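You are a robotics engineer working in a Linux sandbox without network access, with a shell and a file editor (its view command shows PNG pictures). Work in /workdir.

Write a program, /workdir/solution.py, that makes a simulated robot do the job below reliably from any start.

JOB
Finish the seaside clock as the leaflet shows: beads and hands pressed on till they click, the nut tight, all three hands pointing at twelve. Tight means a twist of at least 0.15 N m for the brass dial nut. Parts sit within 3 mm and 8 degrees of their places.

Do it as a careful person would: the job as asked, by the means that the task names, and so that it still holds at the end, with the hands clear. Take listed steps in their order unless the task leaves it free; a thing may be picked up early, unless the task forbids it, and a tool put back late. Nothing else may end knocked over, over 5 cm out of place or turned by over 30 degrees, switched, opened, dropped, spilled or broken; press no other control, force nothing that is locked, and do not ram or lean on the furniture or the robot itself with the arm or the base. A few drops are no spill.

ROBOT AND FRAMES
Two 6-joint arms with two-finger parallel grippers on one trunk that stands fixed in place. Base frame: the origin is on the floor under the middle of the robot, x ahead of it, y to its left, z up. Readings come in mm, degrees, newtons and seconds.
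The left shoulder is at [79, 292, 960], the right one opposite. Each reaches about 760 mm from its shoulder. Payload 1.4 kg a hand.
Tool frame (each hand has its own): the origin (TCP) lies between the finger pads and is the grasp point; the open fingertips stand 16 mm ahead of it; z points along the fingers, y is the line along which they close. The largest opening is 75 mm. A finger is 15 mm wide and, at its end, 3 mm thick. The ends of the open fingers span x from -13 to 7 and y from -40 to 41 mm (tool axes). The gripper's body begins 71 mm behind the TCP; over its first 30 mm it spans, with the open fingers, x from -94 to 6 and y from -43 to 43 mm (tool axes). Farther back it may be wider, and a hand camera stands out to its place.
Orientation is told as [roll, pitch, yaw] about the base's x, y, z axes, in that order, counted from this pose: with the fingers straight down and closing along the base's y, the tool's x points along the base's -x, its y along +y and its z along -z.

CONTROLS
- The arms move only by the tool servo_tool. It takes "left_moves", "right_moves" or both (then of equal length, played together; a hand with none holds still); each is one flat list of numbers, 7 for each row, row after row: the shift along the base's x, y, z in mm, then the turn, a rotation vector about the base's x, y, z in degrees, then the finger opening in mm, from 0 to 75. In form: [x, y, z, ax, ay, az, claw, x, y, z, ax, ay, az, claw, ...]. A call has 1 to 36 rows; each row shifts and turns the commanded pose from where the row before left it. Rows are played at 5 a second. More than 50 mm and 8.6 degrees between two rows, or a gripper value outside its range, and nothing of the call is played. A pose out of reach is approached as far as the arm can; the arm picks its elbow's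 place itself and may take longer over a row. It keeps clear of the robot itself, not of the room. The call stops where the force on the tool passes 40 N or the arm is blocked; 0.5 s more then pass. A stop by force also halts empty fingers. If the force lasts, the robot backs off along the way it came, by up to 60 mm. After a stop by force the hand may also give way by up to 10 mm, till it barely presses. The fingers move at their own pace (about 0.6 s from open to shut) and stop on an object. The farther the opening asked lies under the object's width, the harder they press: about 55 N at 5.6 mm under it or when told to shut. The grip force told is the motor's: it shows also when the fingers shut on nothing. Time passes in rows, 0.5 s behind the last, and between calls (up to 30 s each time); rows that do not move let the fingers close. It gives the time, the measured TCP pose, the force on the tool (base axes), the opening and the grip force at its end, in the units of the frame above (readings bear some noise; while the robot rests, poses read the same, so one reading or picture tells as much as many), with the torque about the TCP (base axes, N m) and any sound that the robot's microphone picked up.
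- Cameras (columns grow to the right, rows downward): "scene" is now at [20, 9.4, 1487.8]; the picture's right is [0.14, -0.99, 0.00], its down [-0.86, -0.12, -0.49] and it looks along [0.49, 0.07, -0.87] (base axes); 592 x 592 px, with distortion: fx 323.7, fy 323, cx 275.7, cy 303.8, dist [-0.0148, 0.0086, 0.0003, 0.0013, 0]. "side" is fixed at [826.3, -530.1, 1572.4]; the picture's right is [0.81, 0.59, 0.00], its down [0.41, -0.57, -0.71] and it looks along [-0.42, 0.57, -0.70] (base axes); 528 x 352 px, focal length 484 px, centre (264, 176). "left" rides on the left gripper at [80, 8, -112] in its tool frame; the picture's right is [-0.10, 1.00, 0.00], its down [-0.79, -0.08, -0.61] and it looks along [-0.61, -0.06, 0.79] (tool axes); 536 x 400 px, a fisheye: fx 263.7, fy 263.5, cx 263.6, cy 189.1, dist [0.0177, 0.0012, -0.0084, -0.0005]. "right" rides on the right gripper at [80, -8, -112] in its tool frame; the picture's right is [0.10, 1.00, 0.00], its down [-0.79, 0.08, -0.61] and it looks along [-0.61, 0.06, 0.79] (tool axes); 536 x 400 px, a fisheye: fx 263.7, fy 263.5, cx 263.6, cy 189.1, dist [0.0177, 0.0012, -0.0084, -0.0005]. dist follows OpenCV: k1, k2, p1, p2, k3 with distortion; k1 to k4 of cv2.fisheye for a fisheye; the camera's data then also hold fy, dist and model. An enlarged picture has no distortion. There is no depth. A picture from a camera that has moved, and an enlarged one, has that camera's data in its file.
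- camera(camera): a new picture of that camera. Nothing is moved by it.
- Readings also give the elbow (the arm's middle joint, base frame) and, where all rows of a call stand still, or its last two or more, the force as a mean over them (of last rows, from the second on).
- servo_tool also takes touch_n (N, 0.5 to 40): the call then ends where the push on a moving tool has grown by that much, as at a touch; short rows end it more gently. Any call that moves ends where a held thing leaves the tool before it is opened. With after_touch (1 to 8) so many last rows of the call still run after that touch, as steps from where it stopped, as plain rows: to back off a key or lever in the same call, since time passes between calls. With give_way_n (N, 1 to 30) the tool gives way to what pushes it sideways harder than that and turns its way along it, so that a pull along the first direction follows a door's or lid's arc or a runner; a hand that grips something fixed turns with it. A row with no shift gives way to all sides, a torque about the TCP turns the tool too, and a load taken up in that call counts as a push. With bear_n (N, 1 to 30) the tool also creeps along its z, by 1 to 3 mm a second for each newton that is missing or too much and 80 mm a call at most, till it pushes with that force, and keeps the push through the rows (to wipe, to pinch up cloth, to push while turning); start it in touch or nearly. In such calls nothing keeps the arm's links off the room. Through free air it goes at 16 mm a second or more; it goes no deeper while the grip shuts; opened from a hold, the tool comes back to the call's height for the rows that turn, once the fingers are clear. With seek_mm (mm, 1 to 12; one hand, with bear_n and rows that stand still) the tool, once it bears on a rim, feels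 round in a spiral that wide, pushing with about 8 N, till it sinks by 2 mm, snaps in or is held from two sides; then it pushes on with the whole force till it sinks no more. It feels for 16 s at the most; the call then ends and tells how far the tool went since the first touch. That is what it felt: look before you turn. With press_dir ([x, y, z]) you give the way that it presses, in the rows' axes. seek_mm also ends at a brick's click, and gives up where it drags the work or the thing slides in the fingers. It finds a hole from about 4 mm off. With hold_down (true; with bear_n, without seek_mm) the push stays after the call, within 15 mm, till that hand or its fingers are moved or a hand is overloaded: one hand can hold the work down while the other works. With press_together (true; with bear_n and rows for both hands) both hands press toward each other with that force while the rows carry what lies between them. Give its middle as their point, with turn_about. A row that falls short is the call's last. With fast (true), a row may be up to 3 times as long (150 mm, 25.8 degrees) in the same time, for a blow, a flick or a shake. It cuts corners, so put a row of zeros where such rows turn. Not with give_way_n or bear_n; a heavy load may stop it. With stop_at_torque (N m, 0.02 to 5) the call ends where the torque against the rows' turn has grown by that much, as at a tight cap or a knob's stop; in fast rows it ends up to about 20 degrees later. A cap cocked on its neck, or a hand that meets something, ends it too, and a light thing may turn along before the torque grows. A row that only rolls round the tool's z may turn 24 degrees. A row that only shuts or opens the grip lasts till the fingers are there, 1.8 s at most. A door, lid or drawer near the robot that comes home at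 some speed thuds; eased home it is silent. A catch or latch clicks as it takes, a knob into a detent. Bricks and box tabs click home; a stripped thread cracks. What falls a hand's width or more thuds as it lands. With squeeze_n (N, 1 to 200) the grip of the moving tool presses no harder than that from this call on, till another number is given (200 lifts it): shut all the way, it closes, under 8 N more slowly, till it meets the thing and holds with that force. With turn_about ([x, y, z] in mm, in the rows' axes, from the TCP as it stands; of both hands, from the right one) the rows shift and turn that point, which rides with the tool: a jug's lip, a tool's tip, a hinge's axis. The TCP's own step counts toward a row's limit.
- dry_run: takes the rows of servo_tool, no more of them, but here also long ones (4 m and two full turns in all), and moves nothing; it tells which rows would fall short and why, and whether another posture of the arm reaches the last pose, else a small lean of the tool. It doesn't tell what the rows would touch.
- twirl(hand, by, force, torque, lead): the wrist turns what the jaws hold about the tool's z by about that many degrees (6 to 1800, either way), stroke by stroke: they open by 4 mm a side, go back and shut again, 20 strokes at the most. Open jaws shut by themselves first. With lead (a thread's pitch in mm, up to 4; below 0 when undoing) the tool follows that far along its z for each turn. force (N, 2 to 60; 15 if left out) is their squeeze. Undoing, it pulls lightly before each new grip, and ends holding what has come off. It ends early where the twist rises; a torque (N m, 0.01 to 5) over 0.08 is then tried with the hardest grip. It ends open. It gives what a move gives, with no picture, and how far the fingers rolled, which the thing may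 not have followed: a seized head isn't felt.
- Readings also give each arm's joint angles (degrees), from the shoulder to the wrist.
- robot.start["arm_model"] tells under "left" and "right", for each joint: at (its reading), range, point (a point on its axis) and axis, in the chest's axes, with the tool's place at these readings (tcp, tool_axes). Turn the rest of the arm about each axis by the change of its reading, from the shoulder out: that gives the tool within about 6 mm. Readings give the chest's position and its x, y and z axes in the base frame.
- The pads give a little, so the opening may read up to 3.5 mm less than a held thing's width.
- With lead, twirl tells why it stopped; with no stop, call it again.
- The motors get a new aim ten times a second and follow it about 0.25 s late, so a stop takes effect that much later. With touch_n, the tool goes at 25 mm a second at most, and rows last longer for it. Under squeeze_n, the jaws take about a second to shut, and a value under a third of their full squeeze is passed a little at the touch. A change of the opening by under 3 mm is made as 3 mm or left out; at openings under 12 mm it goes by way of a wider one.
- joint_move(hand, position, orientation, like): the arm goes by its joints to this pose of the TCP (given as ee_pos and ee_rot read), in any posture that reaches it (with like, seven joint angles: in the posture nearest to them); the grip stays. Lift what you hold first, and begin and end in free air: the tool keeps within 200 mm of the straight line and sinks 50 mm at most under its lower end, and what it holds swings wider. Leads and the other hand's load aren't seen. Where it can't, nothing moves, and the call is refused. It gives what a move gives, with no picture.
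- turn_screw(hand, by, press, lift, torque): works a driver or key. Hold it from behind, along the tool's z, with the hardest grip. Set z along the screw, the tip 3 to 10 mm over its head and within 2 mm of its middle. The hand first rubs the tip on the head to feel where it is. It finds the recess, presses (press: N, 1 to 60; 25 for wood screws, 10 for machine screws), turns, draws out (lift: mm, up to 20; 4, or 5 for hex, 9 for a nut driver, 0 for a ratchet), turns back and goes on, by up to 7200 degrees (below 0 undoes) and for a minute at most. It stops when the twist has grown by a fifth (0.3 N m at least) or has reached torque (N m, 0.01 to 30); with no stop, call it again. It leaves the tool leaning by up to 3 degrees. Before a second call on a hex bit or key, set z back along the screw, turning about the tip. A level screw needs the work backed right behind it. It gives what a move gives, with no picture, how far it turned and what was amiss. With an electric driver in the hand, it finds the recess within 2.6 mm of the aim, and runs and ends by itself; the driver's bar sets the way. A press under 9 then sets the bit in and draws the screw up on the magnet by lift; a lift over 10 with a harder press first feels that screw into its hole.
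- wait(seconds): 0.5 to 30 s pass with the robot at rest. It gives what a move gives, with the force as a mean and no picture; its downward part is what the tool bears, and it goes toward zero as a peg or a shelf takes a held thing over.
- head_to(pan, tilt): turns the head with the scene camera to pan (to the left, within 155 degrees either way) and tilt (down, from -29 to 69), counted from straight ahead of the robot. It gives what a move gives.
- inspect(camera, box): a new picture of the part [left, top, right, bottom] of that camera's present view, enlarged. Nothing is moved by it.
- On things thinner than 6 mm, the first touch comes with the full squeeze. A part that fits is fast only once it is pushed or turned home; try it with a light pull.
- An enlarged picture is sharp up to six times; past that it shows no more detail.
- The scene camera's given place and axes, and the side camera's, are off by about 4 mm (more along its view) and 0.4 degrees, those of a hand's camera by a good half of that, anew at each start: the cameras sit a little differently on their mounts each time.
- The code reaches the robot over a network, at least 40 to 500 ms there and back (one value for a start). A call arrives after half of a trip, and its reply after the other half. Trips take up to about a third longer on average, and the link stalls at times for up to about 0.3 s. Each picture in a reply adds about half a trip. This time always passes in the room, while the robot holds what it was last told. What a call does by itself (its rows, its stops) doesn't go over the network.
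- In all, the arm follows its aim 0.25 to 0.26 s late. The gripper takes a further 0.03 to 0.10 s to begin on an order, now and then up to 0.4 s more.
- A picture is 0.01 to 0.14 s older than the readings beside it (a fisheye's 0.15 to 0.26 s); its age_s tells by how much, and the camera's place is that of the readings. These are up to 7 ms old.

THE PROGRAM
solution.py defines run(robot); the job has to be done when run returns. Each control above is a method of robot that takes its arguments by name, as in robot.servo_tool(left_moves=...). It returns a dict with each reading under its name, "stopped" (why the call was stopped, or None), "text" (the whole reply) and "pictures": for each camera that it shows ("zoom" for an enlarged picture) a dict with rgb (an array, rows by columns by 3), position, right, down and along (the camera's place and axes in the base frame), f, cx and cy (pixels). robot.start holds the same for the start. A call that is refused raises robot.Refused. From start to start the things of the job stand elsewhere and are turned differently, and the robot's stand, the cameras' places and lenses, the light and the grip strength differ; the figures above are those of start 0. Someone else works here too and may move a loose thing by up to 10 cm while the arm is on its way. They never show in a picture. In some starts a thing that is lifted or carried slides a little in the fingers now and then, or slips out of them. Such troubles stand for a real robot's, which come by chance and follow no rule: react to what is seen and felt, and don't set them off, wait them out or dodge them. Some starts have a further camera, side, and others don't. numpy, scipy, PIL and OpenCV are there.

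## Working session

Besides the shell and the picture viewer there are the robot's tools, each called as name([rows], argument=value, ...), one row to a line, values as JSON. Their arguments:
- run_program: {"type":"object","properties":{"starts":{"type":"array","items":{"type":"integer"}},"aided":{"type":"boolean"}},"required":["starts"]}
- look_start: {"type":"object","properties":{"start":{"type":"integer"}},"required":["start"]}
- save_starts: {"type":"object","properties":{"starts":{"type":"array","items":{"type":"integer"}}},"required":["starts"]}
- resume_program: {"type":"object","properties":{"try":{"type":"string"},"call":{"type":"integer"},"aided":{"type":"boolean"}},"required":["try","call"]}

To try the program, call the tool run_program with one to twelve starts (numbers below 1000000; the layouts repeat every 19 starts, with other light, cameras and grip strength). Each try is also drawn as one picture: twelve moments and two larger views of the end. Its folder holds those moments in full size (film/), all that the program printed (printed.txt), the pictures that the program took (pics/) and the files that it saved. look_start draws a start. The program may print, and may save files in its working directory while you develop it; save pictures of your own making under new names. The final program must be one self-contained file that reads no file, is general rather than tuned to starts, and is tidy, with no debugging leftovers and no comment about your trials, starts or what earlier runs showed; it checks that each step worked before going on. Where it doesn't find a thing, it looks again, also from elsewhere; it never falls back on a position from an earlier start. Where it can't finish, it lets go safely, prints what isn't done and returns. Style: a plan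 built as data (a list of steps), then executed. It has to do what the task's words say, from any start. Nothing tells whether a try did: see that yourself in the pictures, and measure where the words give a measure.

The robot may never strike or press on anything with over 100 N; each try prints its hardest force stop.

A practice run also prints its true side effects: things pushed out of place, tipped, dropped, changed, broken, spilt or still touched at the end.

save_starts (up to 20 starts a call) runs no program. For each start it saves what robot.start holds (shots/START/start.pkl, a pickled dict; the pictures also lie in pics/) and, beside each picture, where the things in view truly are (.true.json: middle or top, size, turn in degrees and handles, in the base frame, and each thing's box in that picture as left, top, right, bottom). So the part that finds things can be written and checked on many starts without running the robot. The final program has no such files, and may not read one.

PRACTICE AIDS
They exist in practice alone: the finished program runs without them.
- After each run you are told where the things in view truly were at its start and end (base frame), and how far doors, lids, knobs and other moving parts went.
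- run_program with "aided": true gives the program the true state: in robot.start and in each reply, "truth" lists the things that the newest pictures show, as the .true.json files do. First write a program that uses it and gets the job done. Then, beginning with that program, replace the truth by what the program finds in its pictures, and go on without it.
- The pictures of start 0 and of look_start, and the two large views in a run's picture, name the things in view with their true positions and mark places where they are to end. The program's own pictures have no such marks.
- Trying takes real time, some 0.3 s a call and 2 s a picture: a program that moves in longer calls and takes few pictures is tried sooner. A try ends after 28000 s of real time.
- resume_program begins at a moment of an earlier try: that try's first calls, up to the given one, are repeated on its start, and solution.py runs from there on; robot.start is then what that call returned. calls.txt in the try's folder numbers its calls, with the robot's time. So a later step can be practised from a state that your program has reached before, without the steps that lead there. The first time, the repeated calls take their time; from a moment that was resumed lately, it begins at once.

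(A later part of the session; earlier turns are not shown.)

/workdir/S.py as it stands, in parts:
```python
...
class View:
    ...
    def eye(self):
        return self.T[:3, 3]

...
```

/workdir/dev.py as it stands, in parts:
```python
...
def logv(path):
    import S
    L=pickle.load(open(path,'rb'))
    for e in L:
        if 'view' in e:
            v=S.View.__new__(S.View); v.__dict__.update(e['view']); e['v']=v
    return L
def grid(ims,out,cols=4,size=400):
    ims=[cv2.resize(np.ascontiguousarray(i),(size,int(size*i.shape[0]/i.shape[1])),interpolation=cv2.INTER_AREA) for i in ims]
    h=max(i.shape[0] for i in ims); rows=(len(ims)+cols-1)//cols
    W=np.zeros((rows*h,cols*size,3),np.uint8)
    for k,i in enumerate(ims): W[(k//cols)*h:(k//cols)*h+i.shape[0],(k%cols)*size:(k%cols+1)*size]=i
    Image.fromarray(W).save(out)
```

View /workdir/pics/a.png

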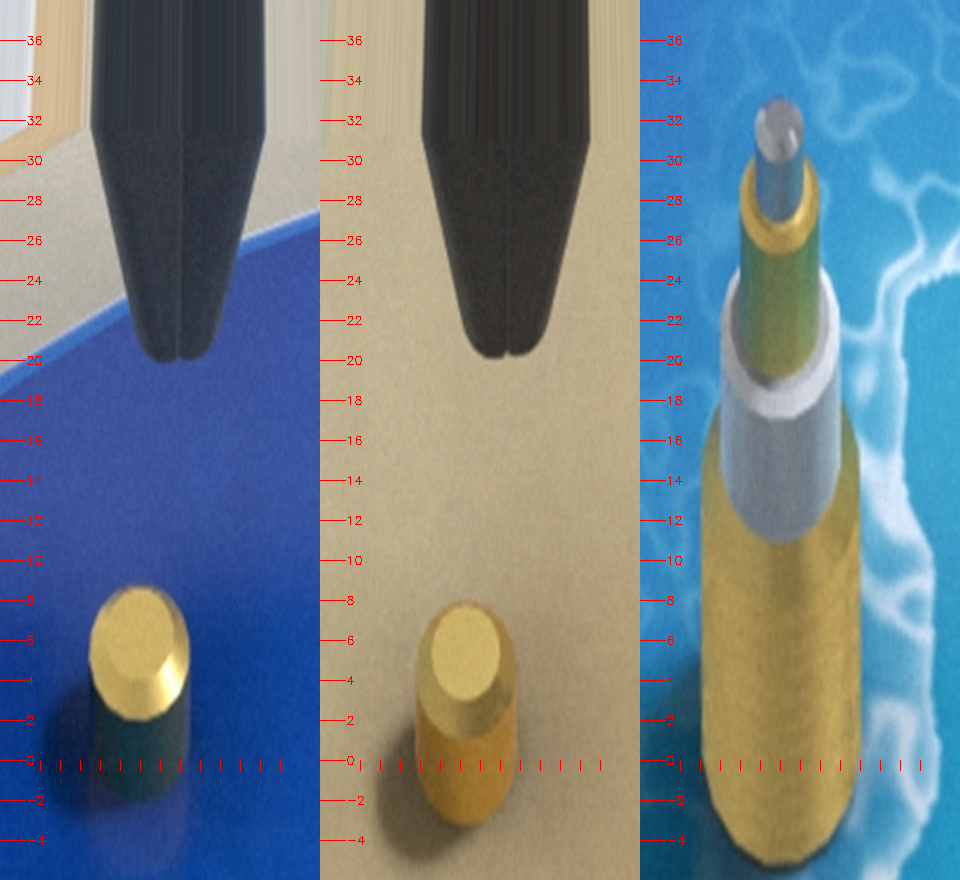

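```bash
cd /workdir && ls && wc -l src/*.py && cat src/a_geom.py src/b_view.py
```

```text
S.py
base0.py
cal0.pkl
cal15.pkl
cal4.pkl
dev.py
pics
runs
sheet.py
shots
solution.py
src
start0
t1.py
t2.py
  124 src/a_geom.py
   54 src/b_view.py
  168 src/c_dial.py
  200 src/e_arm.py
   26 src/x_exp.py
  572 total
import cv2
import numpy as np
from scipy import ndimage
from scipy.optimize import least_squares
from scipy.spatial.transform import Rotation

UP = np.array([0.0, 0.0, 1.0])
TOOL_DOWN = np.diag([-1.0, 1.0, -1.0])
HANDS = ("left", "right")


# ---------------------------------------------------------------- geometry

def turn(vector):
    """Rotation matrix of a rotation vector in degrees."""
    return Rotation.from_rotvec(np.radians(vector)).as_matrix()


def turn_vector(matrix):
    return np.degrees(Rotation.from_matrix(matrix).as_rotvec())


def unit(v):
    return np.asarray(v, float) / max(np.linalg.norm(v), 1e-9)


def wrap(angle):
    return (angle + 180.0) % 360.0 - 180.0


def heading_of(v):
    return float(np.degrees(np.arctan2(v[1], v[0])))


def level(heading):
    return np.array([np.cos(np.radians(heading)), np.sin(np.radians(heading)), 0.0])


def angle_between(a, b):
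    return float(np.degrees(np.arccos(np.clip(unit(a) @ unit(b), -1, 1))))


def attitude(heading, tilt):
    """Tool axes with the fingers leaning from straight down by tilt toward heading."""
    return turn([0, 0, heading]) @ turn([0, -tilt, 0]) @ TOOL_DOWN


def pose(position, axes=np.eye(3)):
    T = np.eye(4)
    T[:3, :3], T[:3, 3] = axes, position
    return T


def inverse(T):
    return pose(-T[:3, :3].T @ T[:3, 3], T[:3, :3].T)


def apply(T, points):
    return np.asarray(points, float) @ T[:3, :3].T + T[:3, 3]


def shifted(T, shift):
    return pose(T[:3, 3] + shift, T[:3, :3])


def difference(goal, now):
    """Shift and rotation vector that lead from one pose to another."""
    return np.r_[goal[:3, 3] - now[:3, 3], turn_vector(goal[:3, :3] @ now[:3, :3].T)]


def stepped(T, step):
    return pose(T[:3, 3] + step[:3], turn(step[3:]) @ T[:3, :3])


# -------------------------------------------------------------- kinematics

SHOULDER = {"left": np.array([60.0, 300.0, 960.0]), "right": np.array([60.0, -300.0, 960.0])}
LINKS = np.array([[0, 0, 0], [20, 0, 0], [0, 0, 264], [245, 0, 60], [0, 0, -74], [0, 0, 0]], float)
JOINT_AXES = np.array([[0, 0, 1], [0, 1, 0], [0, 1, 0], [0, 1, 0], [1, 0, 0], [0, 0, 1]], float)
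JOINT_ZERO = np.array([0, 0, 90, 90, 0, 0], float)
JOINT_LOW = np.array([-148, -88, 2, -88, -88, -118], float)
JOINT_HIGH = np.array([148, 118, 175, 88, 88, 118], float)
FLANGE = pose([-44, 0, -166.3], TOOL_DOWN)


def chain(hand, q):
    """Frames of the six joints and of the tool."""
    T, frames = pose(SHOULDER[hand]), []
    for link, R in zip(LINKS, turn(JOINT_AXES * (q - JOINT_ZERO)[:, None])):
        T = T @ pose(link, R)
        frames.append(T)
    return frames + [T @ FLANGE]


def forward(hand, q):
    return chain(hand, q)[-1]


def joints_for(hand, T):
    """Elbow-up joint angles for a tool pose, and by how many mm the arm is longer than needed."""
    wrist = T @ inverse(FLANGE)
    centre = wrist[:3, 3] - SHOULDER[hand]
    yaw = heading_of(centre)
    back = turn([0, 0, -yaw])
    centre, R = back @ centre, back @ wrist[:3, :3]
    pitch = np.arctan2(R[0, 2], R[2, 2])
    side = -np.arcsin(np.clip(R[1, 2], -1, 1))
    roll = np.arctan2(R[1, 0], R[1, 1])
    x = centre[0] - LINKS[4, 2] * np.sin(pitch) - LINKS[1, 0]
    z = centre[2] - LINKS[4, 2] * np.cos(pitch)
    upper, fore, span = LINKS[2, 2], np.linalg.norm(LINKS[3]), np.hypot(x, z)
    bend = np.arccos(np.clip((span ** 2 - upper ** 2 - fore ** 2) / (2 * upper * fore), -1, 1))
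    shoulder = np.arctan2(x, z) - np.arctan2(fore * np.sin(bend), upper + fore * np.cos(bend))
    elbow = bend - np.arctan2(LINKS[3, 0], LINKS[3, 2])
    q = np.degrees([0, shoulder, elbow, pitch - shoulder - elbow, side, roll]) + JOINT_ZERO
    q[0] = yaw
    return q, upper + fore - span


def radial(hand, point):
    """Heading and level distance of a point from an arm's foot."""
    d = np.asarray(point)[:2] - SHOULDER[hand][:2]
    return heading_of(d), float(np.linalg.norm(d))


# ---------------------------------------------------------------- pictures

class View:
    """A picture with its lens and its camera's pose."""

    def __init__(self, picture):
        self.rgb = np.asarray(picture["rgb"])[..., :3]
        axes = np.array([picture["right"], picture["down"], picture["along"]], float).T
        self.T = pose(picture["position"], Rotation.from_matrix(axes).as_matrix())
        self.f = np.array([picture["f"], picture.get("fy", picture["f"])], float)
        self.centre = np.array([picture["cx"], picture["cy"]], float)
        self.model = picture.get("model") if picture.get("dist") is not None else None
        self.dist = np.asarray(picture["dist"], float) if self.model else None

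    @property
    def eye(self):
        return self.T[:3, 3]

    def project(self, points, T=None):
        T = self.T if T is None else T
        X = (np.asarray(points, float) - T[:3, 3]) @ T[:3, :3]
        if self.model == "fisheye":
            r = np.maximum(np.hypot(X[..., 0], X[..., 1]), 1e-9)
            a = np.arctan2(r, X[..., 2])
            xy = X[..., :2] * (a * np.polyval(np.r_[self.dist[3::-1], 1], a * a) / r)[..., None]
        else:
            xy = X[..., :2] / np.maximum(X[..., 2:], 1e-3)
            if self.model:
                k1, k2, p1, p2, k3 = self.dist[:5]
                x, y = xy[..., 0], xy[..., 1]
                r2 = np.minimum(x * x + y * y, 4.0)
                gain = 1 + r2 * (k1 + r2 * (k2 + r2 * k3))
                xy = np.stack([x * gain + 2 * p1 * x * y + p2 * (r2 + 2 * x * x),
                               y * gain + p1 * (r2 + 2 * y * y) + 2 * p2 * x * y], -1)
        return xy * self.f + self.centre - 0.5

    def inside(self, uv, margin=0):
        h, w = self.rgb.shape[:2]
        return ((uv[..., 0] >= margin) & (uv[..., 0] <= w - 1 - margin)
                & (uv[..., 1] >= margin) & (uv[..., 1] <= h - 1 - margin))

    def on_level(self, uv, z):
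        """Where pixels of an enlarged picture meet the level plane at height z."""
        xy = (np.asarray(uv, float) + 0.5 - self.centre) / self.f
        rays = np.concatenate([xy, np.ones_like(xy[..., :1])], -1) @ self.T[:3, :3].T
        return self.eye + rays * (z - self.eye[2]) / rays[..., 2:]

    def sample(self, points, image=None, T=None):
        """The picture's values at a two-dimensional array of points in space."""
        uv = self.project(points, T).astype(np.float32)
        image = self.rgb if image is None else image
        return cv2.remap(image, uv[..., 0], uv[..., 1], cv2.INTER_LINEAR, borderMode=cv2.BORDER_REPLICATE)
```

```bash
cd /workdir && cat src/c_dial.py src/e_arm.py src/x_exp.py dev.py
```

```text
# ------------------------------------------------------------------ dial

DIAL_Z = 769.0
DIAL_RADIUS = 95.0
PIN_CIRCLE, PIN_RADIUS, PIN_HEIGHT = 77.0, 2.5, 6.5
PRINT_STEP = 0.4


def level_grid(xs, ys, z):
    X, Y = np.meshgrid(xs, ys, indexing="ij")
    return np.stack([X, Y, np.full(X.shape, float(z))], -1)


def pin_foot(hour):
    """A pin's foot in the dial's frame: x toward twelve, z up, origin on the face."""
    return level(-30.0 * hour) * PIN_CIRCLE


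def blur(image, sigma):
    return cv2.GaussianBlur(np.asarray(image, np.float32), (0, 0), sigma)


def peak(score):
    """Place of the largest value of a map, to a fraction of a cell, or None at its border."""
    i, j = np.unravel_index(np.argmax(score), score.shape)
    if not (0 < i < score.shape[0] - 1 and 0 < j < score.shape[1] - 1):
        return None
    lines = (score[i - 1:i + 2, j], score[i, j - 1:j + 2])
    return np.array([i, j]) + [0.5 * (a - c) / min(a - 2 * b + c, -1e-9) for a, b, c in lines]


def spot_dial(view):
    """Rough middle of the dial in a wide picture."""
    grid = level_grid(np.arange(150, 800, 3.0), np.arange(-450, 500, 3.0), DIAL_Z)
    rgb = view.sample(grid).astype(float)
    labels, count = ndimage.label(ndimage.binary_closing(rgb[..., 2] > 1.25 * rgb[..., 0] + 20))
    for k in np.argsort(-np.bincount(labels.ravel())[1:])[:4]:
        points = grid[labels == k + 1][:, :2].astype(np.float32)
        centre, radius = cv2.minEnclosingCircle(points)
        if abs(radius - DIAL_RADIUS) < 12 and len(points) * 9 > 0.55 * np.pi * radius ** 2:
            return np.r_[centre, DIAL_Z]
    return None


class Dial:
    """The dial's place, and its print as the mark by which a camera finds its own pose."""

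    SPAN = np.arange(-96, 96.01, PRINT_STEP)
    PATCH = 16

    def __init__(self, view, rough):
        self.T = self._find_pins(view, rough)
        self.grid = level_grid(self.SPAN, self.SPAN, 0)
        self.print = self._detail(view.sample(apply(self.T, self.grid)))
        self.patches = self._choose_patches(view)

    def point(self, local):
        return apply(self.T, local)

    @property
    def heading(self):
        return heading_of(self.T[:3, 0])

    @staticmethod
    def _find_pins(view, rough):
        span = np.arange(-110, 110.01, 0.25)
        grid = level_grid(span + rough[0], span + rough[1], DIAL_Z + PIN_HEIGHT)
        rgb = view.sample(grid).astype(np.float32)
        bright = rgb[..., 0] + rgb[..., 1] - 0.7 * rgb[..., 2]
        cap = blur(bright, 4.5) - blur(bright, 10)
        radius = np.linalg.norm(grid[..., :2] - rough[:2], axis=-1)
        sand = (radius < 85) & (rgb[..., 0] > rgb[..., 2])
        twelve = heading_of(rough - grid[sand].mean(0)) if sand.any() else 0.0
        soft, best = blur(cap, 2), (-np.inf,)
        offsets = level_grid(np.arange(-8, 8.1, 0.5), np.arange(-8, 8.1, 0.5), 0).reshape(-1, 1, 3)
        for heading in twelve + np.arange(-15, 15, 0.5):
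            pins = np.array([pin_foot(h) for h in range(12)]) @ turn([0, 0, heading]).T
            cells = np.rint((offsets + pins - span[0]) / 0.25).astype(int)
            score = np.sort(soft[cells[..., 0], cells[..., 1]], axis=1)[:, :9].mean(1)
            if score.max() > best[0]:
                best = score.max(), heading, cells[np.argmax(score)]
        found, model = [], []
        for hour, (i, j, _) in enumerate(best[2]):
            at = peak(cap[i - 6:i + 7, j - 6:j + 7])
            if at is not None:
                found.append(rough[:2] + span[0] + (at + [i - 6, j - 6]) * 0.25)
                model.append(pin_foot(hour))
        if len(found) < 9:
            raise LookupError("the dial's pins are not all in view")

        def misfit(x):
            return ((x[3] * np.array(model) @ turn([0, 0, x[2]]).T)[:, :2] + x[:2] - found).ravel()

        x = least_squares(misfit, [*rough[:2], best[1], 1.0], loss="soft_l1", f_scale=0.15).x
        if np.median(np.abs(misfit(x))) > 0.4:
            raise LookupError("the dial's pins do not form a ring")
        Dial.dbg = x, misfit(x)
        top = np.r_[x[:2], DIAL_Z + PIN_HEIGHT]
        view.T[:3, 3] = top + (view.eye - top) / x[3]
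        return pose([x[0], x[1], DIAL_Z], turn([0, 0, x[2]]))

    @staticmethod
    def _detail(rgb):
        grey = rgb.astype(np.float32) @ np.float32([0.65, 0.35, 0.0])
        return blur(grey, 1.0) - blur(grey, 5.0)

    def _choose_patches(self, view):
        eye = apply(inverse(self.T), view.eye)
        free = np.linalg.norm(self.grid, axis=-1) < 92
        for foot, height, radius in [(np.zeros(3), 36, 7)] + [(pin_foot(h), 7, 4.5) for h in range(12)]:
            for z in np.linspace(0, height, 10):
                shadow = eye + (foot + z * UP - eye) * eye[2] / (eye[2] - z)
                free &= np.linalg.norm(self.grid - shadow, axis=-1) > radius
        size = 2 * self.PATCH + 1
        corner = np.sqrt(np.maximum(cv2.cornerMinEigenVal(self.print, size - 8, 3), 0))
        free = ndimage.minimum_filter(free, size - 6)
        good = free & (corner > 0.12 * np.percentile(corner[free], 95))
        cells = range(self.PATCH + 2, len(self.SPAN) - self.PATCH - 2, 15)
        return [(i, j) for i in cells for j in cells if good[i, j]]

    def _matches(self, view, T, reach):
        """Points of the print, and the pixels at which the picture shows them."""
        n, pad = self.PATCH, int(reach / PRINT_STEP)
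        span = self.SPAN[0] + np.arange(-pad, len(self.SPAN) + pad) * PRINT_STEP
        grid = apply(self.T, level_grid(span, span, 0))
        density = view.f[0] * PRINT_STEP / np.linalg.norm(T[:3, 3] - self.T[:3, 3])
        source = blur(view.rgb, 0.35 * density) if density > 1.5 else view.rgb
        seen = self._detail(view.sample(grid, source, T))
        inside = view.inside(view.project(grid, T), 2)
        points, places = [], []
        for i, j in self.patches:
            if not inside[i + pad, j + pad]:
                continue
            score = cv2.matchTemplate(seen[i - n:i + n + 2 * pad + 1, j - n:j + n + 2 * pad + 1],
                                      self.print[i - n:i + n + 1, j - n:j + n + 1], cv2.TM_CCOEFF_NORMED)
            at = peak(score)
            if at is not None and score.max() > 0.55:
                points.append(self.grid[i, j])
                places.append(self.grid[i, j] + np.r_[at - pad, 0] * PRINT_STEP)
        if len(points) < 8:
            return None, None
        return apply(self.T, points), apply(self.T, places)

    def locate(self, view, guess, reach=8.0):
        """The camera's true pose, its information matrix and the number of matches, or None."""
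        T = guess
        for stage, search in enumerate((reach, 3.0, 1.6)):
            points, places = self._matches(view, T, search)
            if points is None:
                return None
            _, keep = cv2.findHomography(points[:, :2], places[:, :2], cv2.RANSAC, 1.2 if stage == 0 else 0.6)
            if keep is None or keep.sum() < 18:
                return None
            keep = keep.ravel() > 0
            points, rays = points[keep], (places[keep] - T[:3, 3]) @ T[:3, :3]

            def misfit(step):
                S = stepped(T, step)
                out = rays @ S[:3, :3].T
                hit = S[:3, 3] + out * (DIAL_Z - S[2, 3]) / out[:, 2:]
                return np.r_[(hit - points)[:, :2].ravel() / 0.15, difference(S, guess) / ([30] * 3 + [6] * 3)]

            fit = least_squares(misfit, np.zeros(6), loss="soft_l1", diff_step=None, x_scale=[1] * 3 + [0.3] * 3)
            T = stepped(T, fit.x)
        self.dbg2 = np.sqrt(np.mean(fit.fun[:-6] ** 2)) * 0.15
        return T, fit.jac.T @ fit.jac / 4, len(points)


# ------------------------------------------------------------------- arms

class Trouble(Exception):
    """A step went otherwise than planned."""


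def jacobian(hand, q, point):
    """mm and degrees that a tool point moves for each degree of each joint."""
    frames = chain(hand, q)
    at = apply(frames[-1], point)
    axes = [F[:3, :3] @ a for F, a in zip(frames, JOINT_AXES)]
    return np.array([np.r_[np.radians(np.cross(a, at - F[:3, 3])), a] for a, F in zip(axes, frames)]).T


class Link:
    """The robot and its newest readings."""

    def __init__(self, robot):
        self.robot, self.readings = robot, robot.start
        self.lenses = {name: View(p) for name, p in robot.start["pictures"].items()}

    def call(self, control, **arguments):
        self.readings = getattr(self.robot, control)(**arguments)
        return self.readings

    def wide(self, camera):
        return View(self.robot.camera(camera=camera)["pictures"][camera])

    def enlarge(self, camera, T, point, radius):
        """An enlarged picture of a ball round a point, from a camera whose pose is T."""
        lens = self.lenses[camera]
        h, w = lens.rgb.shape[:2]
        half = np.clip(lens.f[0] * np.arctan(radius / np.linalg.norm(point - T[:3, 3])), 30, 135)
        u, v = np.clip(lens.project(point, T), half, [w - half, h - half])
        box = [int(u - half), int(v - half), int(u + half), int(v + half)]
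        return View(self.robot.inspect(camera=camera, box=box)["pictures"]["zoom"])


class Arm:
    """One arm: where it truly is, learnt from pictures of the dial, and how to get it somewhere."""

    PLAY = np.array([0.2, 0.03, 0.0, 0.0, 0.05, 0.05])
    STICTION = np.array([0.25, 0.75, 0.65, 0.4, 0.3, 0.35])
    # joint offsets, shift of the foot, shift and turn of the hand, sag of the shoulder
    SPREAD = np.array([2.0] * 6 + [6.0] * 3 + [2.0] * 3 + [0.3] * 3 + [0.5])

    def __init__(self, link, hand):
        self.link, self.hand = link, hand
        self.q = joints_for(hand, self._read())[0]
        self.links, self.slack, self.stiction = self.q.copy(), np.zeros(6), self.STICTION.copy()
        self.mount = inverse(self._read()) @ link.lenses[hand].T
        self.claw = min(self.reading("grip_width"), 75.0)
        self.errors, self.sightings, self.last_miss = np.zeros(len(self.SPREAD)), [], None

    def reading(self, name):
        return self.link.readings[f"{self.hand}_{name}"]

    def _read(self):
        R = Rotation.from_euler("xyz", self.reading("ee_rot"), degrees=True).as_matrix()
        return pose(self.reading("ee_pos"), R @ TOOL_DOWN)

    def _model(self, q, errors):
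        sag = np.array([0, errors[15] * np.sin(np.radians(q[1])), 0, 0, 0, 0])
        T = forward(self.hand, q + errors[:6] + sag) @ pose(errors[9:12], turn(errors[12:15]))
        return shifted(T, errors[6:9])

    def tool_at(self, q):
        T = self._model(q, self.errors)
        if self.last_miss is None:
            return T
        where, miss = self.last_miss
        return stepped(T, miss * np.exp(-np.sum((T[:3, 3] - where) ** 2) / 150.0 ** 2))

    @property
    def tool(self):
        return self.tool_at(self.links)

    @property
    def camera(self):
        return self.tool @ self.mount

    def joints_to(self, goal):
        """The joint readings at which the tool truly has this pose, and the spare length of the arm."""
        aim = goal
        for _ in range(4):
            q, spare = joints_for(self.hand, aim)
            aim = (goal @ inverse(self.tool_at(q))) @ forward(self.hand, q)
        return joints_for(self.hand, aim)

    def learn(self, camera, information):
        """Take in a true pose of the hand's camera."""
        self.sightings = self.sightings[-40:] + [(self.links.copy(), camera @ inverse(self.mount))]
        scale = np.array([0.7] * 3 + [0.15] * 3)

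        def misfit(errors):
            rows = [difference(T, self._model(q, errors)) / scale for q, T in self.sightings]
            return np.concatenate(rows + [errors / self.SPREAD])

        if len(self.sightings) < 8 or len(self.sightings) % 4 == 0 or len(self.sightings) > 40:
            self.errors = least_squares(misfit, self.errors, loss="soft_l1", x_scale=self.SPREAD, max_nfev=6).x
        q, T = self.sightings[-1]
        self.last_miss = T[:3, 3], difference(T, self._model(q, self.errors))

    def look(self, point, radius):
        view = self.link.enlarge(self.hand, self.camera, point, radius)
        view.T = self.camera
        return view

    def sight(self, dial, view=None, reach=8.0):
        """Find the hand's true pose from the dial's print."""
        view = view or self.look(dial.point([0, 0, 0]), 100 + reach)
        found = dial.locate(view, self.camera, reach)
        if found is None:
            return False
        view.T = found[0]
        self.learn(*found[:2])
        return True

    # Motion. The motors trail their command by the stiction, and the links trail the motors by the play.

    def note(self, commanded=None):
        """Follow the readings after a call that changed the joints' command by so much."""
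        q = joints_for(self.hand, self._read())[0]
        moved, self.q = q - self.q, q
        self.links = np.clip(self.links, q - self.PLAY, q + self.PLAY)
        slipped = np.abs(moved) > 0.06
        if commanded is None:
            self.slack = np.where(slipped, np.sign(moved) * self.stiction, 0.0)
            return
        reversed_ = slipped & (moved * self.slack < -0.7 * np.abs(moved) * self.stiction)
        band = np.clip(np.abs(commanded - moved) / 2, 0.4 * self.STICTION, 1.8 * self.STICTION)
        self.stiction += 0.3 * reversed_ * (band - self.stiction)
        stuck = np.clip(self.slack + commanded - moved, -self.stiction, self.stiction)
        self.slack = np.where(slipped, np.sign(moved) * self.stiction, stuck)

    def play(self, steps, **options):
        rows = [float(x) for step in steps for x in (*step, self.claw)]
        return self.link.call("servo_tool", **{f"{self.hand}_moves": rows}, **options)

    def _take_up(self, change, share):
        way = np.sign(change)
        play = np.where(way == 0, 0, way * self.PLAY - (self.q - self.links))
        return play + way * np.maximum(share * self.stiction - way * self.slack, 0)

    def drive(self, change, share=1.0, speed=30.0, rest=1, **options):
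        """Turn the links by so much, with the tool on a straight line."""
        start = self.q + self.slack
        lead = self._take_up(change, share)
        first, last = forward(self.hand, start + lead), forward(self.hand, start + lead + change)
        whole = difference(last, first)
        count = int(max(1, np.ceil(np.linalg.norm(whole[:3]) / speed), np.ceil(np.linalg.norm(whole[3:]) / 6.0)))
        poses = [forward(self.hand, start)] + [stepped(first, whole * (k + 1) / count) for k in range(count)]
        steps = [difference(b, a) for a, b in zip(poses, poses[1:])] + [np.zeros(6)] * rest
        for k in range(0, len(steps), 36):
            reply = self.play(steps[k:k + 36], **options)
            short = [f"{key}: {value}" for key, value in reply.items() if "out of reach" in key]
            if reply["stopped"] or short:
                self.note()
                return reply["stopped"] or short[0]
        self.note(lead + change)
        return None

    def move(self, goal, **options):
        change = self.joints_to(goal)[0] - self.links
        stop = self.drive(np.where(np.abs(change) > 0.05, change, 0.0), **options)
        if stop:
            raise Trouble(f"the {self.hand} arm was stopped: {stop}")

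    def settle(self, goal, point, within=0.4, height=0.6, tries=8):
        """Bring a tool point to its place in the goal pose, stirring as few joints as will do."""
        weights = 1 / np.array([within, within, height, 1.2, 1.2, 1.2])
        for attempt in range(tries + 1):
            now = self.tool
            miss = np.r_[apply(goal, point) - apply(now, point), difference(goal, now)[3:]] * weights
            if max(np.hypot(*miss[:2]), abs(miss[2]), np.linalg.norm(miss[3:])) < 1:
                return True
            if attempt == tries:
                return False
            J = jacobian(self.hand, self.links, point) * weights[:, None]
            best = np.inf, None
            for mask in range(1, 64):
                used = [j for j in range(6) if mask >> j & 1]
                change = np.zeros(6)
                change[used] = np.linalg.solve(J[:, used].T @ J[:, used] + 0.5 * np.eye(len(used)), J[:, used].T @ miss)
                doubt = (change != 0) * 0.05 + 0.2 * np.abs(self._take_up(change, 1.0))
                cost = np.sum((miss - J @ change) ** 2) + np.sum((J * doubt) ** 2)
                if cost < best[0]:
                    best = cost, change
            stop = self.drive(best[1], share=0.8, rest=0)
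            if stop:
                raise Trouble(f"the {self.hand} arm was stopped: {stop}")

    def grip(self, opening, rows=1, **options):
        """Set the fingers; gives the opening that they reach."""
        self.claw = float(opening)
        self.play([np.zeros(6)] * rows, **options)
        self.note(np.zeros(6))
        return self.reading("grip_width")

import pickle
np.set_printoptions(suppress=True,linewidth=200)
LOG=[]
def show(a,tag=''):
    r=a.link.readings;h=a.hand
    print(tag,r['time_s'],r[h+'_ee_pos'],r[h+'_ee_rot'],'F',r[h+'_force'],'g',r[h+'_grip_width'],r[h+'_grasp_force'],r['stopped'] or '',[ (k,v) for k,v in r.items() if not any(x in k for x in ('_ee_','_force','torque','grip_w','joint angles','joints allow','elbow','chest','head pan','time_s','stopped','text','pictures','truth','arm_model'))] or '')
def keep(tag,v,a=None,**k):
    LOG.append(dict(tag=tag,view=dict(v.__dict__),tool=a.tool if a else None,hand=a.hand if a else None,truth=(a.link.readings.get('truth') if a else None),**k))
def dump(): pickle.dump(LOG,open('log.pkl','wb'))
def at(point,local,R): return pose(np.asarray(point)-R@local,R)
def park(a):
    h=a.hand; y=10 if h=='left' else -10
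    a.move(pose(np.r_[(SHOULDER[h]+level(y)*240)[:2],930],attitude(y,10)))
def setup(robot):
    link=Link(robot); arms={h:Arm(link,h) for h in HANDS}
    for a in arms.values(): park(a)
    v=link.wide('scene'); D=spot_dial(v); sv=link.enlarge('scene',v.T,D,115); dial=Dial(sv,D); keep('dial',sv,T=dial.T)
    D=dial.T[:3,3]
    for a in arms.values():
        y,r=radial(a.hand,D)
        for rr,z,t,dy in ((min(r-20,480),110,15,0),(max(r-230,270),100,25,0),(min(r-40,430),90,10,25)):
            P=SHOULDER[a.hand]+level(y)*rr; P[2]=DIAL_Z+z
            a.move(pose(P,attitude(y+dy*(1 if a.hand=='left' else -1),t))); T0=a.tool
            ok=a.sight(dial,reach=12 if a.sightings else 40); print(a.hand,ok,difference(a.tool,T0).round(1))
        park(a)
    return link,arms,dial
import json,pickle,glob,os
import numpy as np, cv2
from PIL import Image
from scipy.spatial.transform import Rotation as Rot
def load(p):
    d=json.load(open(p+'.json'))
    for k in ('position','right','down','along','dist'):
        if k in d: d[k]=np.array(d[k],float)
    d['rgb']=np.array(Image.open(p+'.png').convert('RGB'))
    return d
def ray(d,u,v):
    r=(u-d['cx'])/d['f']*d['right']+(v-d['cy'])/d['f']*d['down']+d['along']
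    return r/np.linalg.norm(r)
def onz(d,u,v,z):
    r=ray(d,u,v); return d['position']+r*(z-d['position'][2])/r[2]
def tri(obs):
    A=np.zeros((3,3));b=np.zeros(3)
    for d,u,v in obs:
        r=ray(d,u,v);P=np.eye(3)-np.outer(r,r);A+=P;b+=P@d['position']
    return np.linalg.solve(A,b)
def things(i):
    th={}
    for f in glob.glob(f'shots/{i}/pics/*.true.json'):
        for t in json.load(open(f))['things']:
            th[(t['name'],tuple(t['centre']))]=t
    return list(th.values())
def start(i): return pickle.load(open(f'shots/{i}/start.pkl','rb'))
def R2(a):
    a=np.radians(a);return np.array([[np.cos(a),-np.sin(a)],[np.sin(a),np.cos(a)]])
def und(d,u,v):
    K=np.array([[d['f'],0,d['cx']],[0,d.get('fy',d['f']),d['cy']],[0,0,1]])
    p=cv2.undistortPoints(np.array([[[u,v]]],float),K,d['dist'])[0,0]
    return p[0]*d['f']+d['cx'],p[1]*d['f']+d['cy']
def board(i):
    t={x['name']:x for x in things(i%19)}
    a=t['hour hand']['yaw']+90
    return np.array(t['minute hand']['centre'][:2])-R2(a)@(R2(-8)@(np.array([402,381])-[413.5,151.4])),a
def proj(d,P):
    M=np.array([d['right'],d['down'],d['along']]);X=(np.atleast_2d(P)-d['position'])@M.T
    K=np.array([[d['f'],0,d['cx']],[0,d.get('fy',d['f']),d['cy']],[0,0,1]])
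    return cv2.projectPoints(X,np.zeros(3),np.zeros(3),K,d.get('dist',np.zeros(5)))[0][:,0]
def logv(path):
    import S
    L=pickle.load(open(path,'rb'))
    for e in L:
        if 'view' in e:
            v=S.View.__new__(S.View); v.__dict__.update(e['view']); e['v']=v
    return L
def grid(ims,out,cols=4,size=400):
    ims=[cv2.resize(np.ascontiguousarray(i),(size,int(size*i.shape[0]/i.shape[1])),interpolation=cv2.INTER_AREA) for i in ims]
    h=max(i.shape[0] for i in ims); rows=(len(ims)+cols-1)//cols
    W=np.zeros((rows*h,cols*size,3),np.uint8)
    for k,i in enumerate(ims): W[(k//cols)*h:(k//cols)*h+i.shape[0],(k%cols)*size:(k%cols+1)*size]=i
    Image.fromarray(W).save(out)
```

```bash
cd /workdir && cat solution.py | sed -n '/^def run/,$p' | head -50; cat src/[a-e]_*.py > S.py; python -c "
from dev import *
L=logv('runs/005_start0/log.pkl')
for k,e in enumerate(L): print(k,e['tag'],e['hand'],e['v'].rgb.shape,e['v'].f.round(0),e['v'].eye.round(0))
grid([e['v'].rgb for e in L][:24],'pics/g.png',6,260)
"
```

```text
def run(robot):
  try:
    link=Link(robot); a=Arm(link,'left')
    rng=np.random.default_rng(0)
    for P,t in (([430,150,830],15),([600,100,830],32)):
        y,r=radial('left',P); a.move(pose(P,attitude(y,t))); c=a.q.copy()
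        seq=[np.eye(6)[j]*s for j in range(5) for s in [.25]*6+[-.25]*10+[.25]*4] if t==15 else []
        seq+=[rng.normal(0,1,6)*a.STICTION*(rng.random(6)<.6) for k in range(70)]
        c0=c.copy()
        for k,d in enumerate(seq):
            if k>=len(seq)-70: d=d-(d!=0)*.15*(c-c0)
            a.play([difference(forward('left',c+d),forward('left',c))]); c=c+d; a.note(); q1=a.q.copy()
            r=link.readings
            q2=None
            if k%5==0: a.play([np.zeros(6)]); a.note(); q2=a.q.copy()
            LOG.append(dict(t=t,c=c.copy(),q=q1,q2=q2,j=r['left_joint angles'],F=np.r_[r['left_force'],r['left_wrist_torque']]))
  finally: dump()
0 dial None (592, 592, 3) [2146. 2146.] [  18.    9. 1492.]
1 tips75 left (536, 536, 3) [752. 752.] [ 199.  329. 1028.]
2 tips30 left (536, 536, 3) [1556. 1556.] [ 199.  329. 1028.]
3 tips75 right (536, 536, 3) [752. 752.] [ 192. -333. 1022.]
4 tips30 right (536, 536, 3) [1551. 1551.] [ 192. -333. 1023.]
5 red right (536, 536, 3) [1504. 1504.] [ 320. -205.  891.]
6 pink right (536, 536, 3) [1502. 1502.] [289. -98. 891.]
7 pink right (536, 536, 3) [1488. 1488.] [ 405. -142.  878.]
8 white right (536, 536, 3) [1511. 1511.] [ 356. -243.  881.]
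9 white right (536, 536, 3) [1500. 1500.] [ 371. -107.  884.]
10 yellow right (536, 536, 3) [1517. 1517.] [ 207. -280.  882.]
11 yellow right (536, 536, 3) [1436. 1436.] [417. -83. 853.]
12 nut left (536, 536, 3) [1545. 1545.] [163. 284. 896.]
13 collar left (536, 536, 3) [1353. 1353.] [180. 370. 902.]
14 hour left (536, 536, 3) [829. 829.] [290. 409. 900.]
15 minute left (536, 536, 3) [850. 850.] [305. 362. 904.]
16 second left (536, 536, 3) [867. 867.] [309. 318. 906.]
17 sight left (536, 536, 3) [403. 403.] [399. 199. 904.]
18 pin left (536, 536, 3) [1936. 1936.] [400. 199. 907.]
19 sight left (536, 536, 3) [423. 423.] [306. 141. 907.]
20 pin left (536, 536, 3) [1957. 1957.] [306. 141. 907.]
21 sight left (536, 536, 3) [568. 568.] [254. 198. 906.]
22 pin left (536, 536, 3) [1960. 1960.] [258. 196. 908.]
23 sight left (536, 536, 3) [524. 524.] [307. 253. 907.]
24 pin left (536, 536, 3) [1940. 1940.] [307. 255. 905.]
25 sight left (536, 536, 3) [525. 525.] [326. 195. 932.]
26 pin left (536, 536, 3) [1950. 1950.] [327. 195. 934.]
```

View /workdir/start0/pics/000_scene.png

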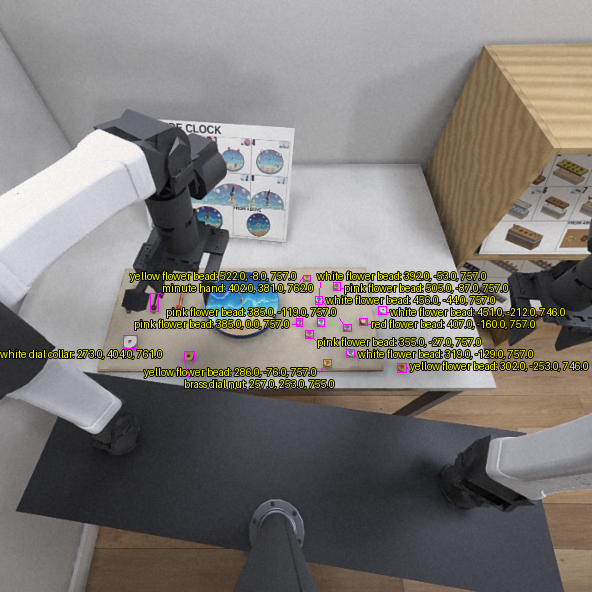

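View /workdir/pics/g.png

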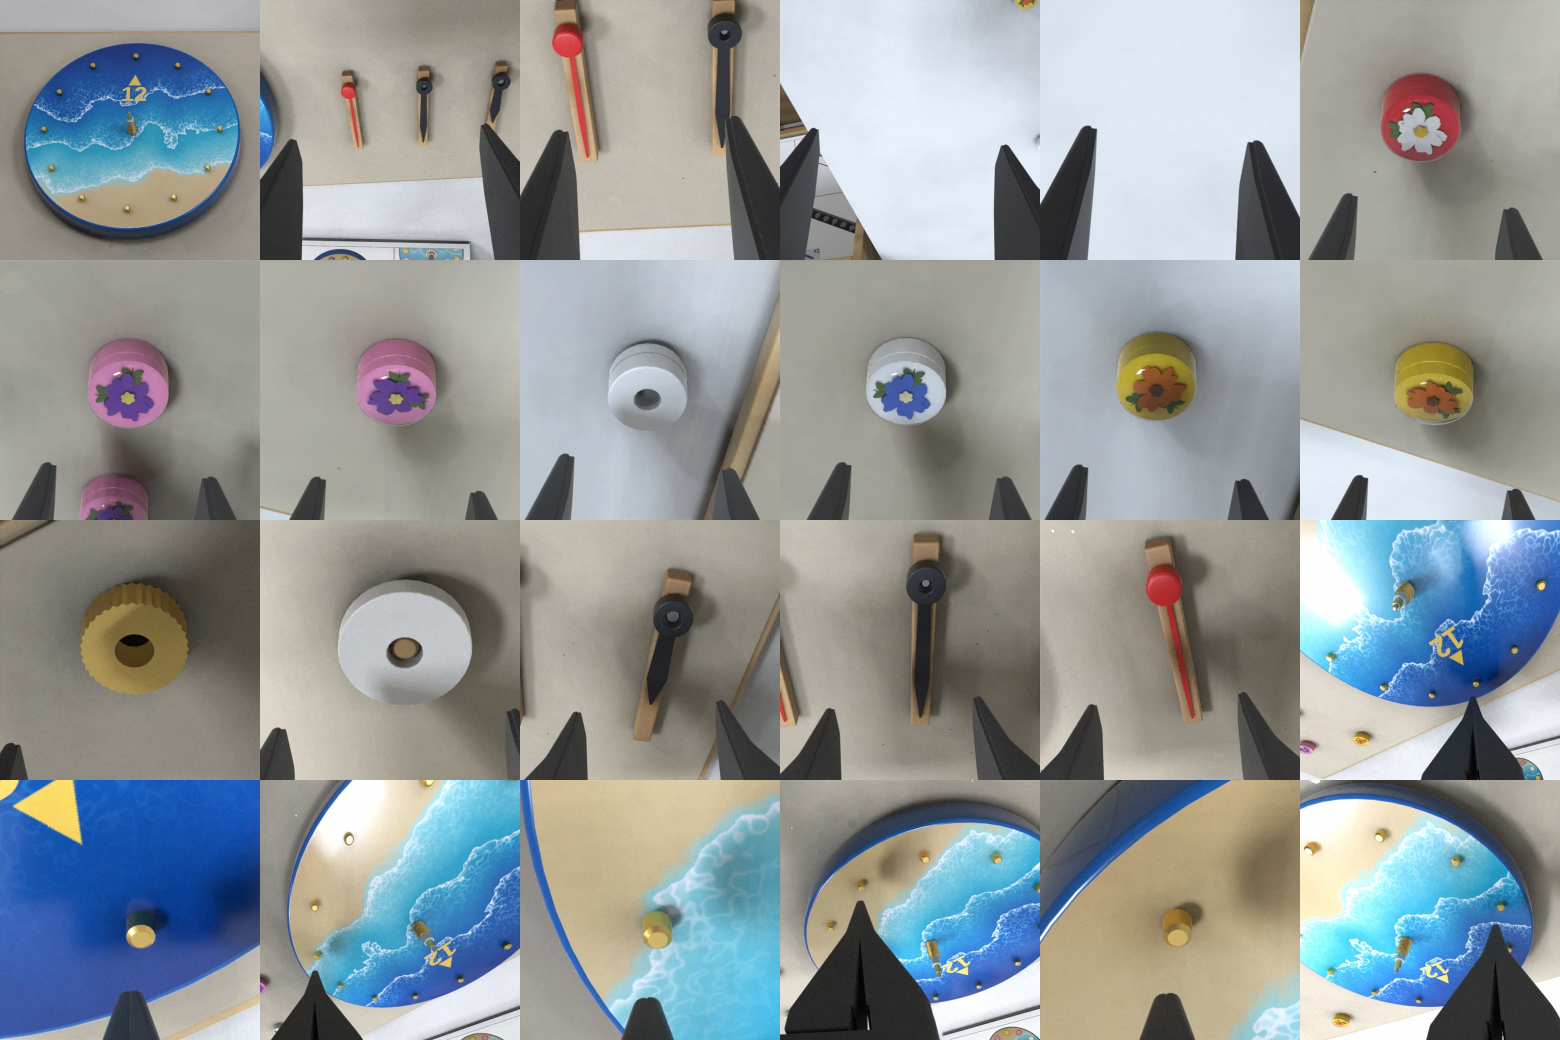

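```bash
cd /workdir && python -c "
from dev import *
L=logv('runs/005_start0/log.pkl')
ims=[L[k]['v'].rgb[100:400,130:430] for k in (5,8,11)]+[L[14]['v'].rgb[90:390,200:500],L[15]['v'].rgb[20:320,150:450],L[16]['v'].rgb[20:320,120:420]]
grid(ims,'pics/g.png',3,500)
for t in L[5]['truth']: print(t)
"
```

```text
{'name': 'white dial collar', 'centre': [273.0, 404.0, 761.0], 'size': [35.0, 35.0, 6.0], 'yaw': -82.0, 'tilt': 0, 'foot_top_z': [758.0, 764.0]}
{'name': 'red flower bead', 'centre': [407.0, -160.0, 757.0], 'size': [18.0, 18.0, 11.0], 'yaw': -82.0, 'tilt': 0, 'foot_top_z': [751.0, 762.0]}
{'name': 'pink flower bead', 'centre': [355.0, -27.0, 757.0], 'size': [18.0, 18.0, 11.0], 'yaw': -65.0, 'tilt': 0, 'foot_top_z': [751.0, 762.0]}
{'name': 'white flower bead', 'centre': [456.0, -44.0, 757.0], 'size': [18.0, 18.0, 11.0], 'yaw': -82.0, 'tilt': 0, 'foot_top_z': [751.0, 762.0]}
{'name': 'yellow flower bead', 'centre': [302.0, -253.0, 746.0], 'size': [18.0, 18.0, 11.0], 'yaw': 39.0, 'tilt': 0, 'foot_top_z': [740.0, 751.0]}
{'name': 'white flower bead', 'centre': [392.0, -53.0, 757.0], 'size': [18.0, 18.0, 11.0], 'yaw': -82.0, 'tilt': 0, 'foot_top_z': [751.0, 762.0]}
{'name': 'pink flower bead', 'centre': [505.0, -87.0, 757.0], 'size': [18.0, 18.0, 11.0], 'yaw': -175.0, 'tilt': 0, 'foot_top_z': [751.0, 762.0]}
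{'name': 'yellow flower bead', 'centre': [522.0, -8.0, 757.0], 'size': [18.0, 18.0, 11.0], 'yaw': 152.0, 'tilt': 0, 'foot_top_z': [751.0, 762.0]}
{'name': 'pink flower bead', 'centre': [385.0, -119.0, 757.0], 'size': [18.0, 18.0, 11.0], 'yaw': 171.0, 'tilt': 0, 'foot_top_z': [751.0, 762.0]}
{'name': 'white flower bead', 'centre': [319.0, -129.0, 757.0], 'size': [18.0, 18.0, 11.0], 'yaw': -80.0, 'tilt': 0, 'foot_top_z': [751.0, 762.0]}
{'name': 'yellow flower bead', 'centre': [286.0, -76.0, 757.0], 'size': [18.0, 18.0, 11.0], 'yaw': 147.0, 'tilt': 0, 'foot_top_z': [751.0, 762.0]}
{'name': 'white flower bead', 'centre': [451.0, -212.0, 746.0], 'size': [18.0, 18.0, 11.0], 'yaw': 70.0, 'tilt': 180, 'foot_top_z': [740.0, 751.0]}
{'name': 'pink flower bead', 'centre': [385.0, 0.0, 757.0], 'size': [18.0, 18.0, 11.0], 'yaw': -82.0, 'tilt': 0, 'foot_top_z': [751.0, 762.0]}
{'name': 'brass dial nut', 'centre': [257.0, 253.0, 755.0], 'size': [24.0, 24.0, 8.0], 'yaw': 163.0, 'tilt': 0, 'foot_top_z': [751.0, 759.0]}
{'name': 'hour hand', 'centre': [382.0, 444.0, 762.0], 'size': [15.0, 54.0, 6.0], 'yaw': -82.0, 'tilt': 0, 'foot_top_z': [759.0, 765.0]}
{'name': 'minute hand', 'centre': [402.0, 381.0, 762.0], 'size': [14.0, 73.0, 6.0], 'yaw': -82.0, 'tilt': 0, 'foot_top_z': [759.0, 765.0]}
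```

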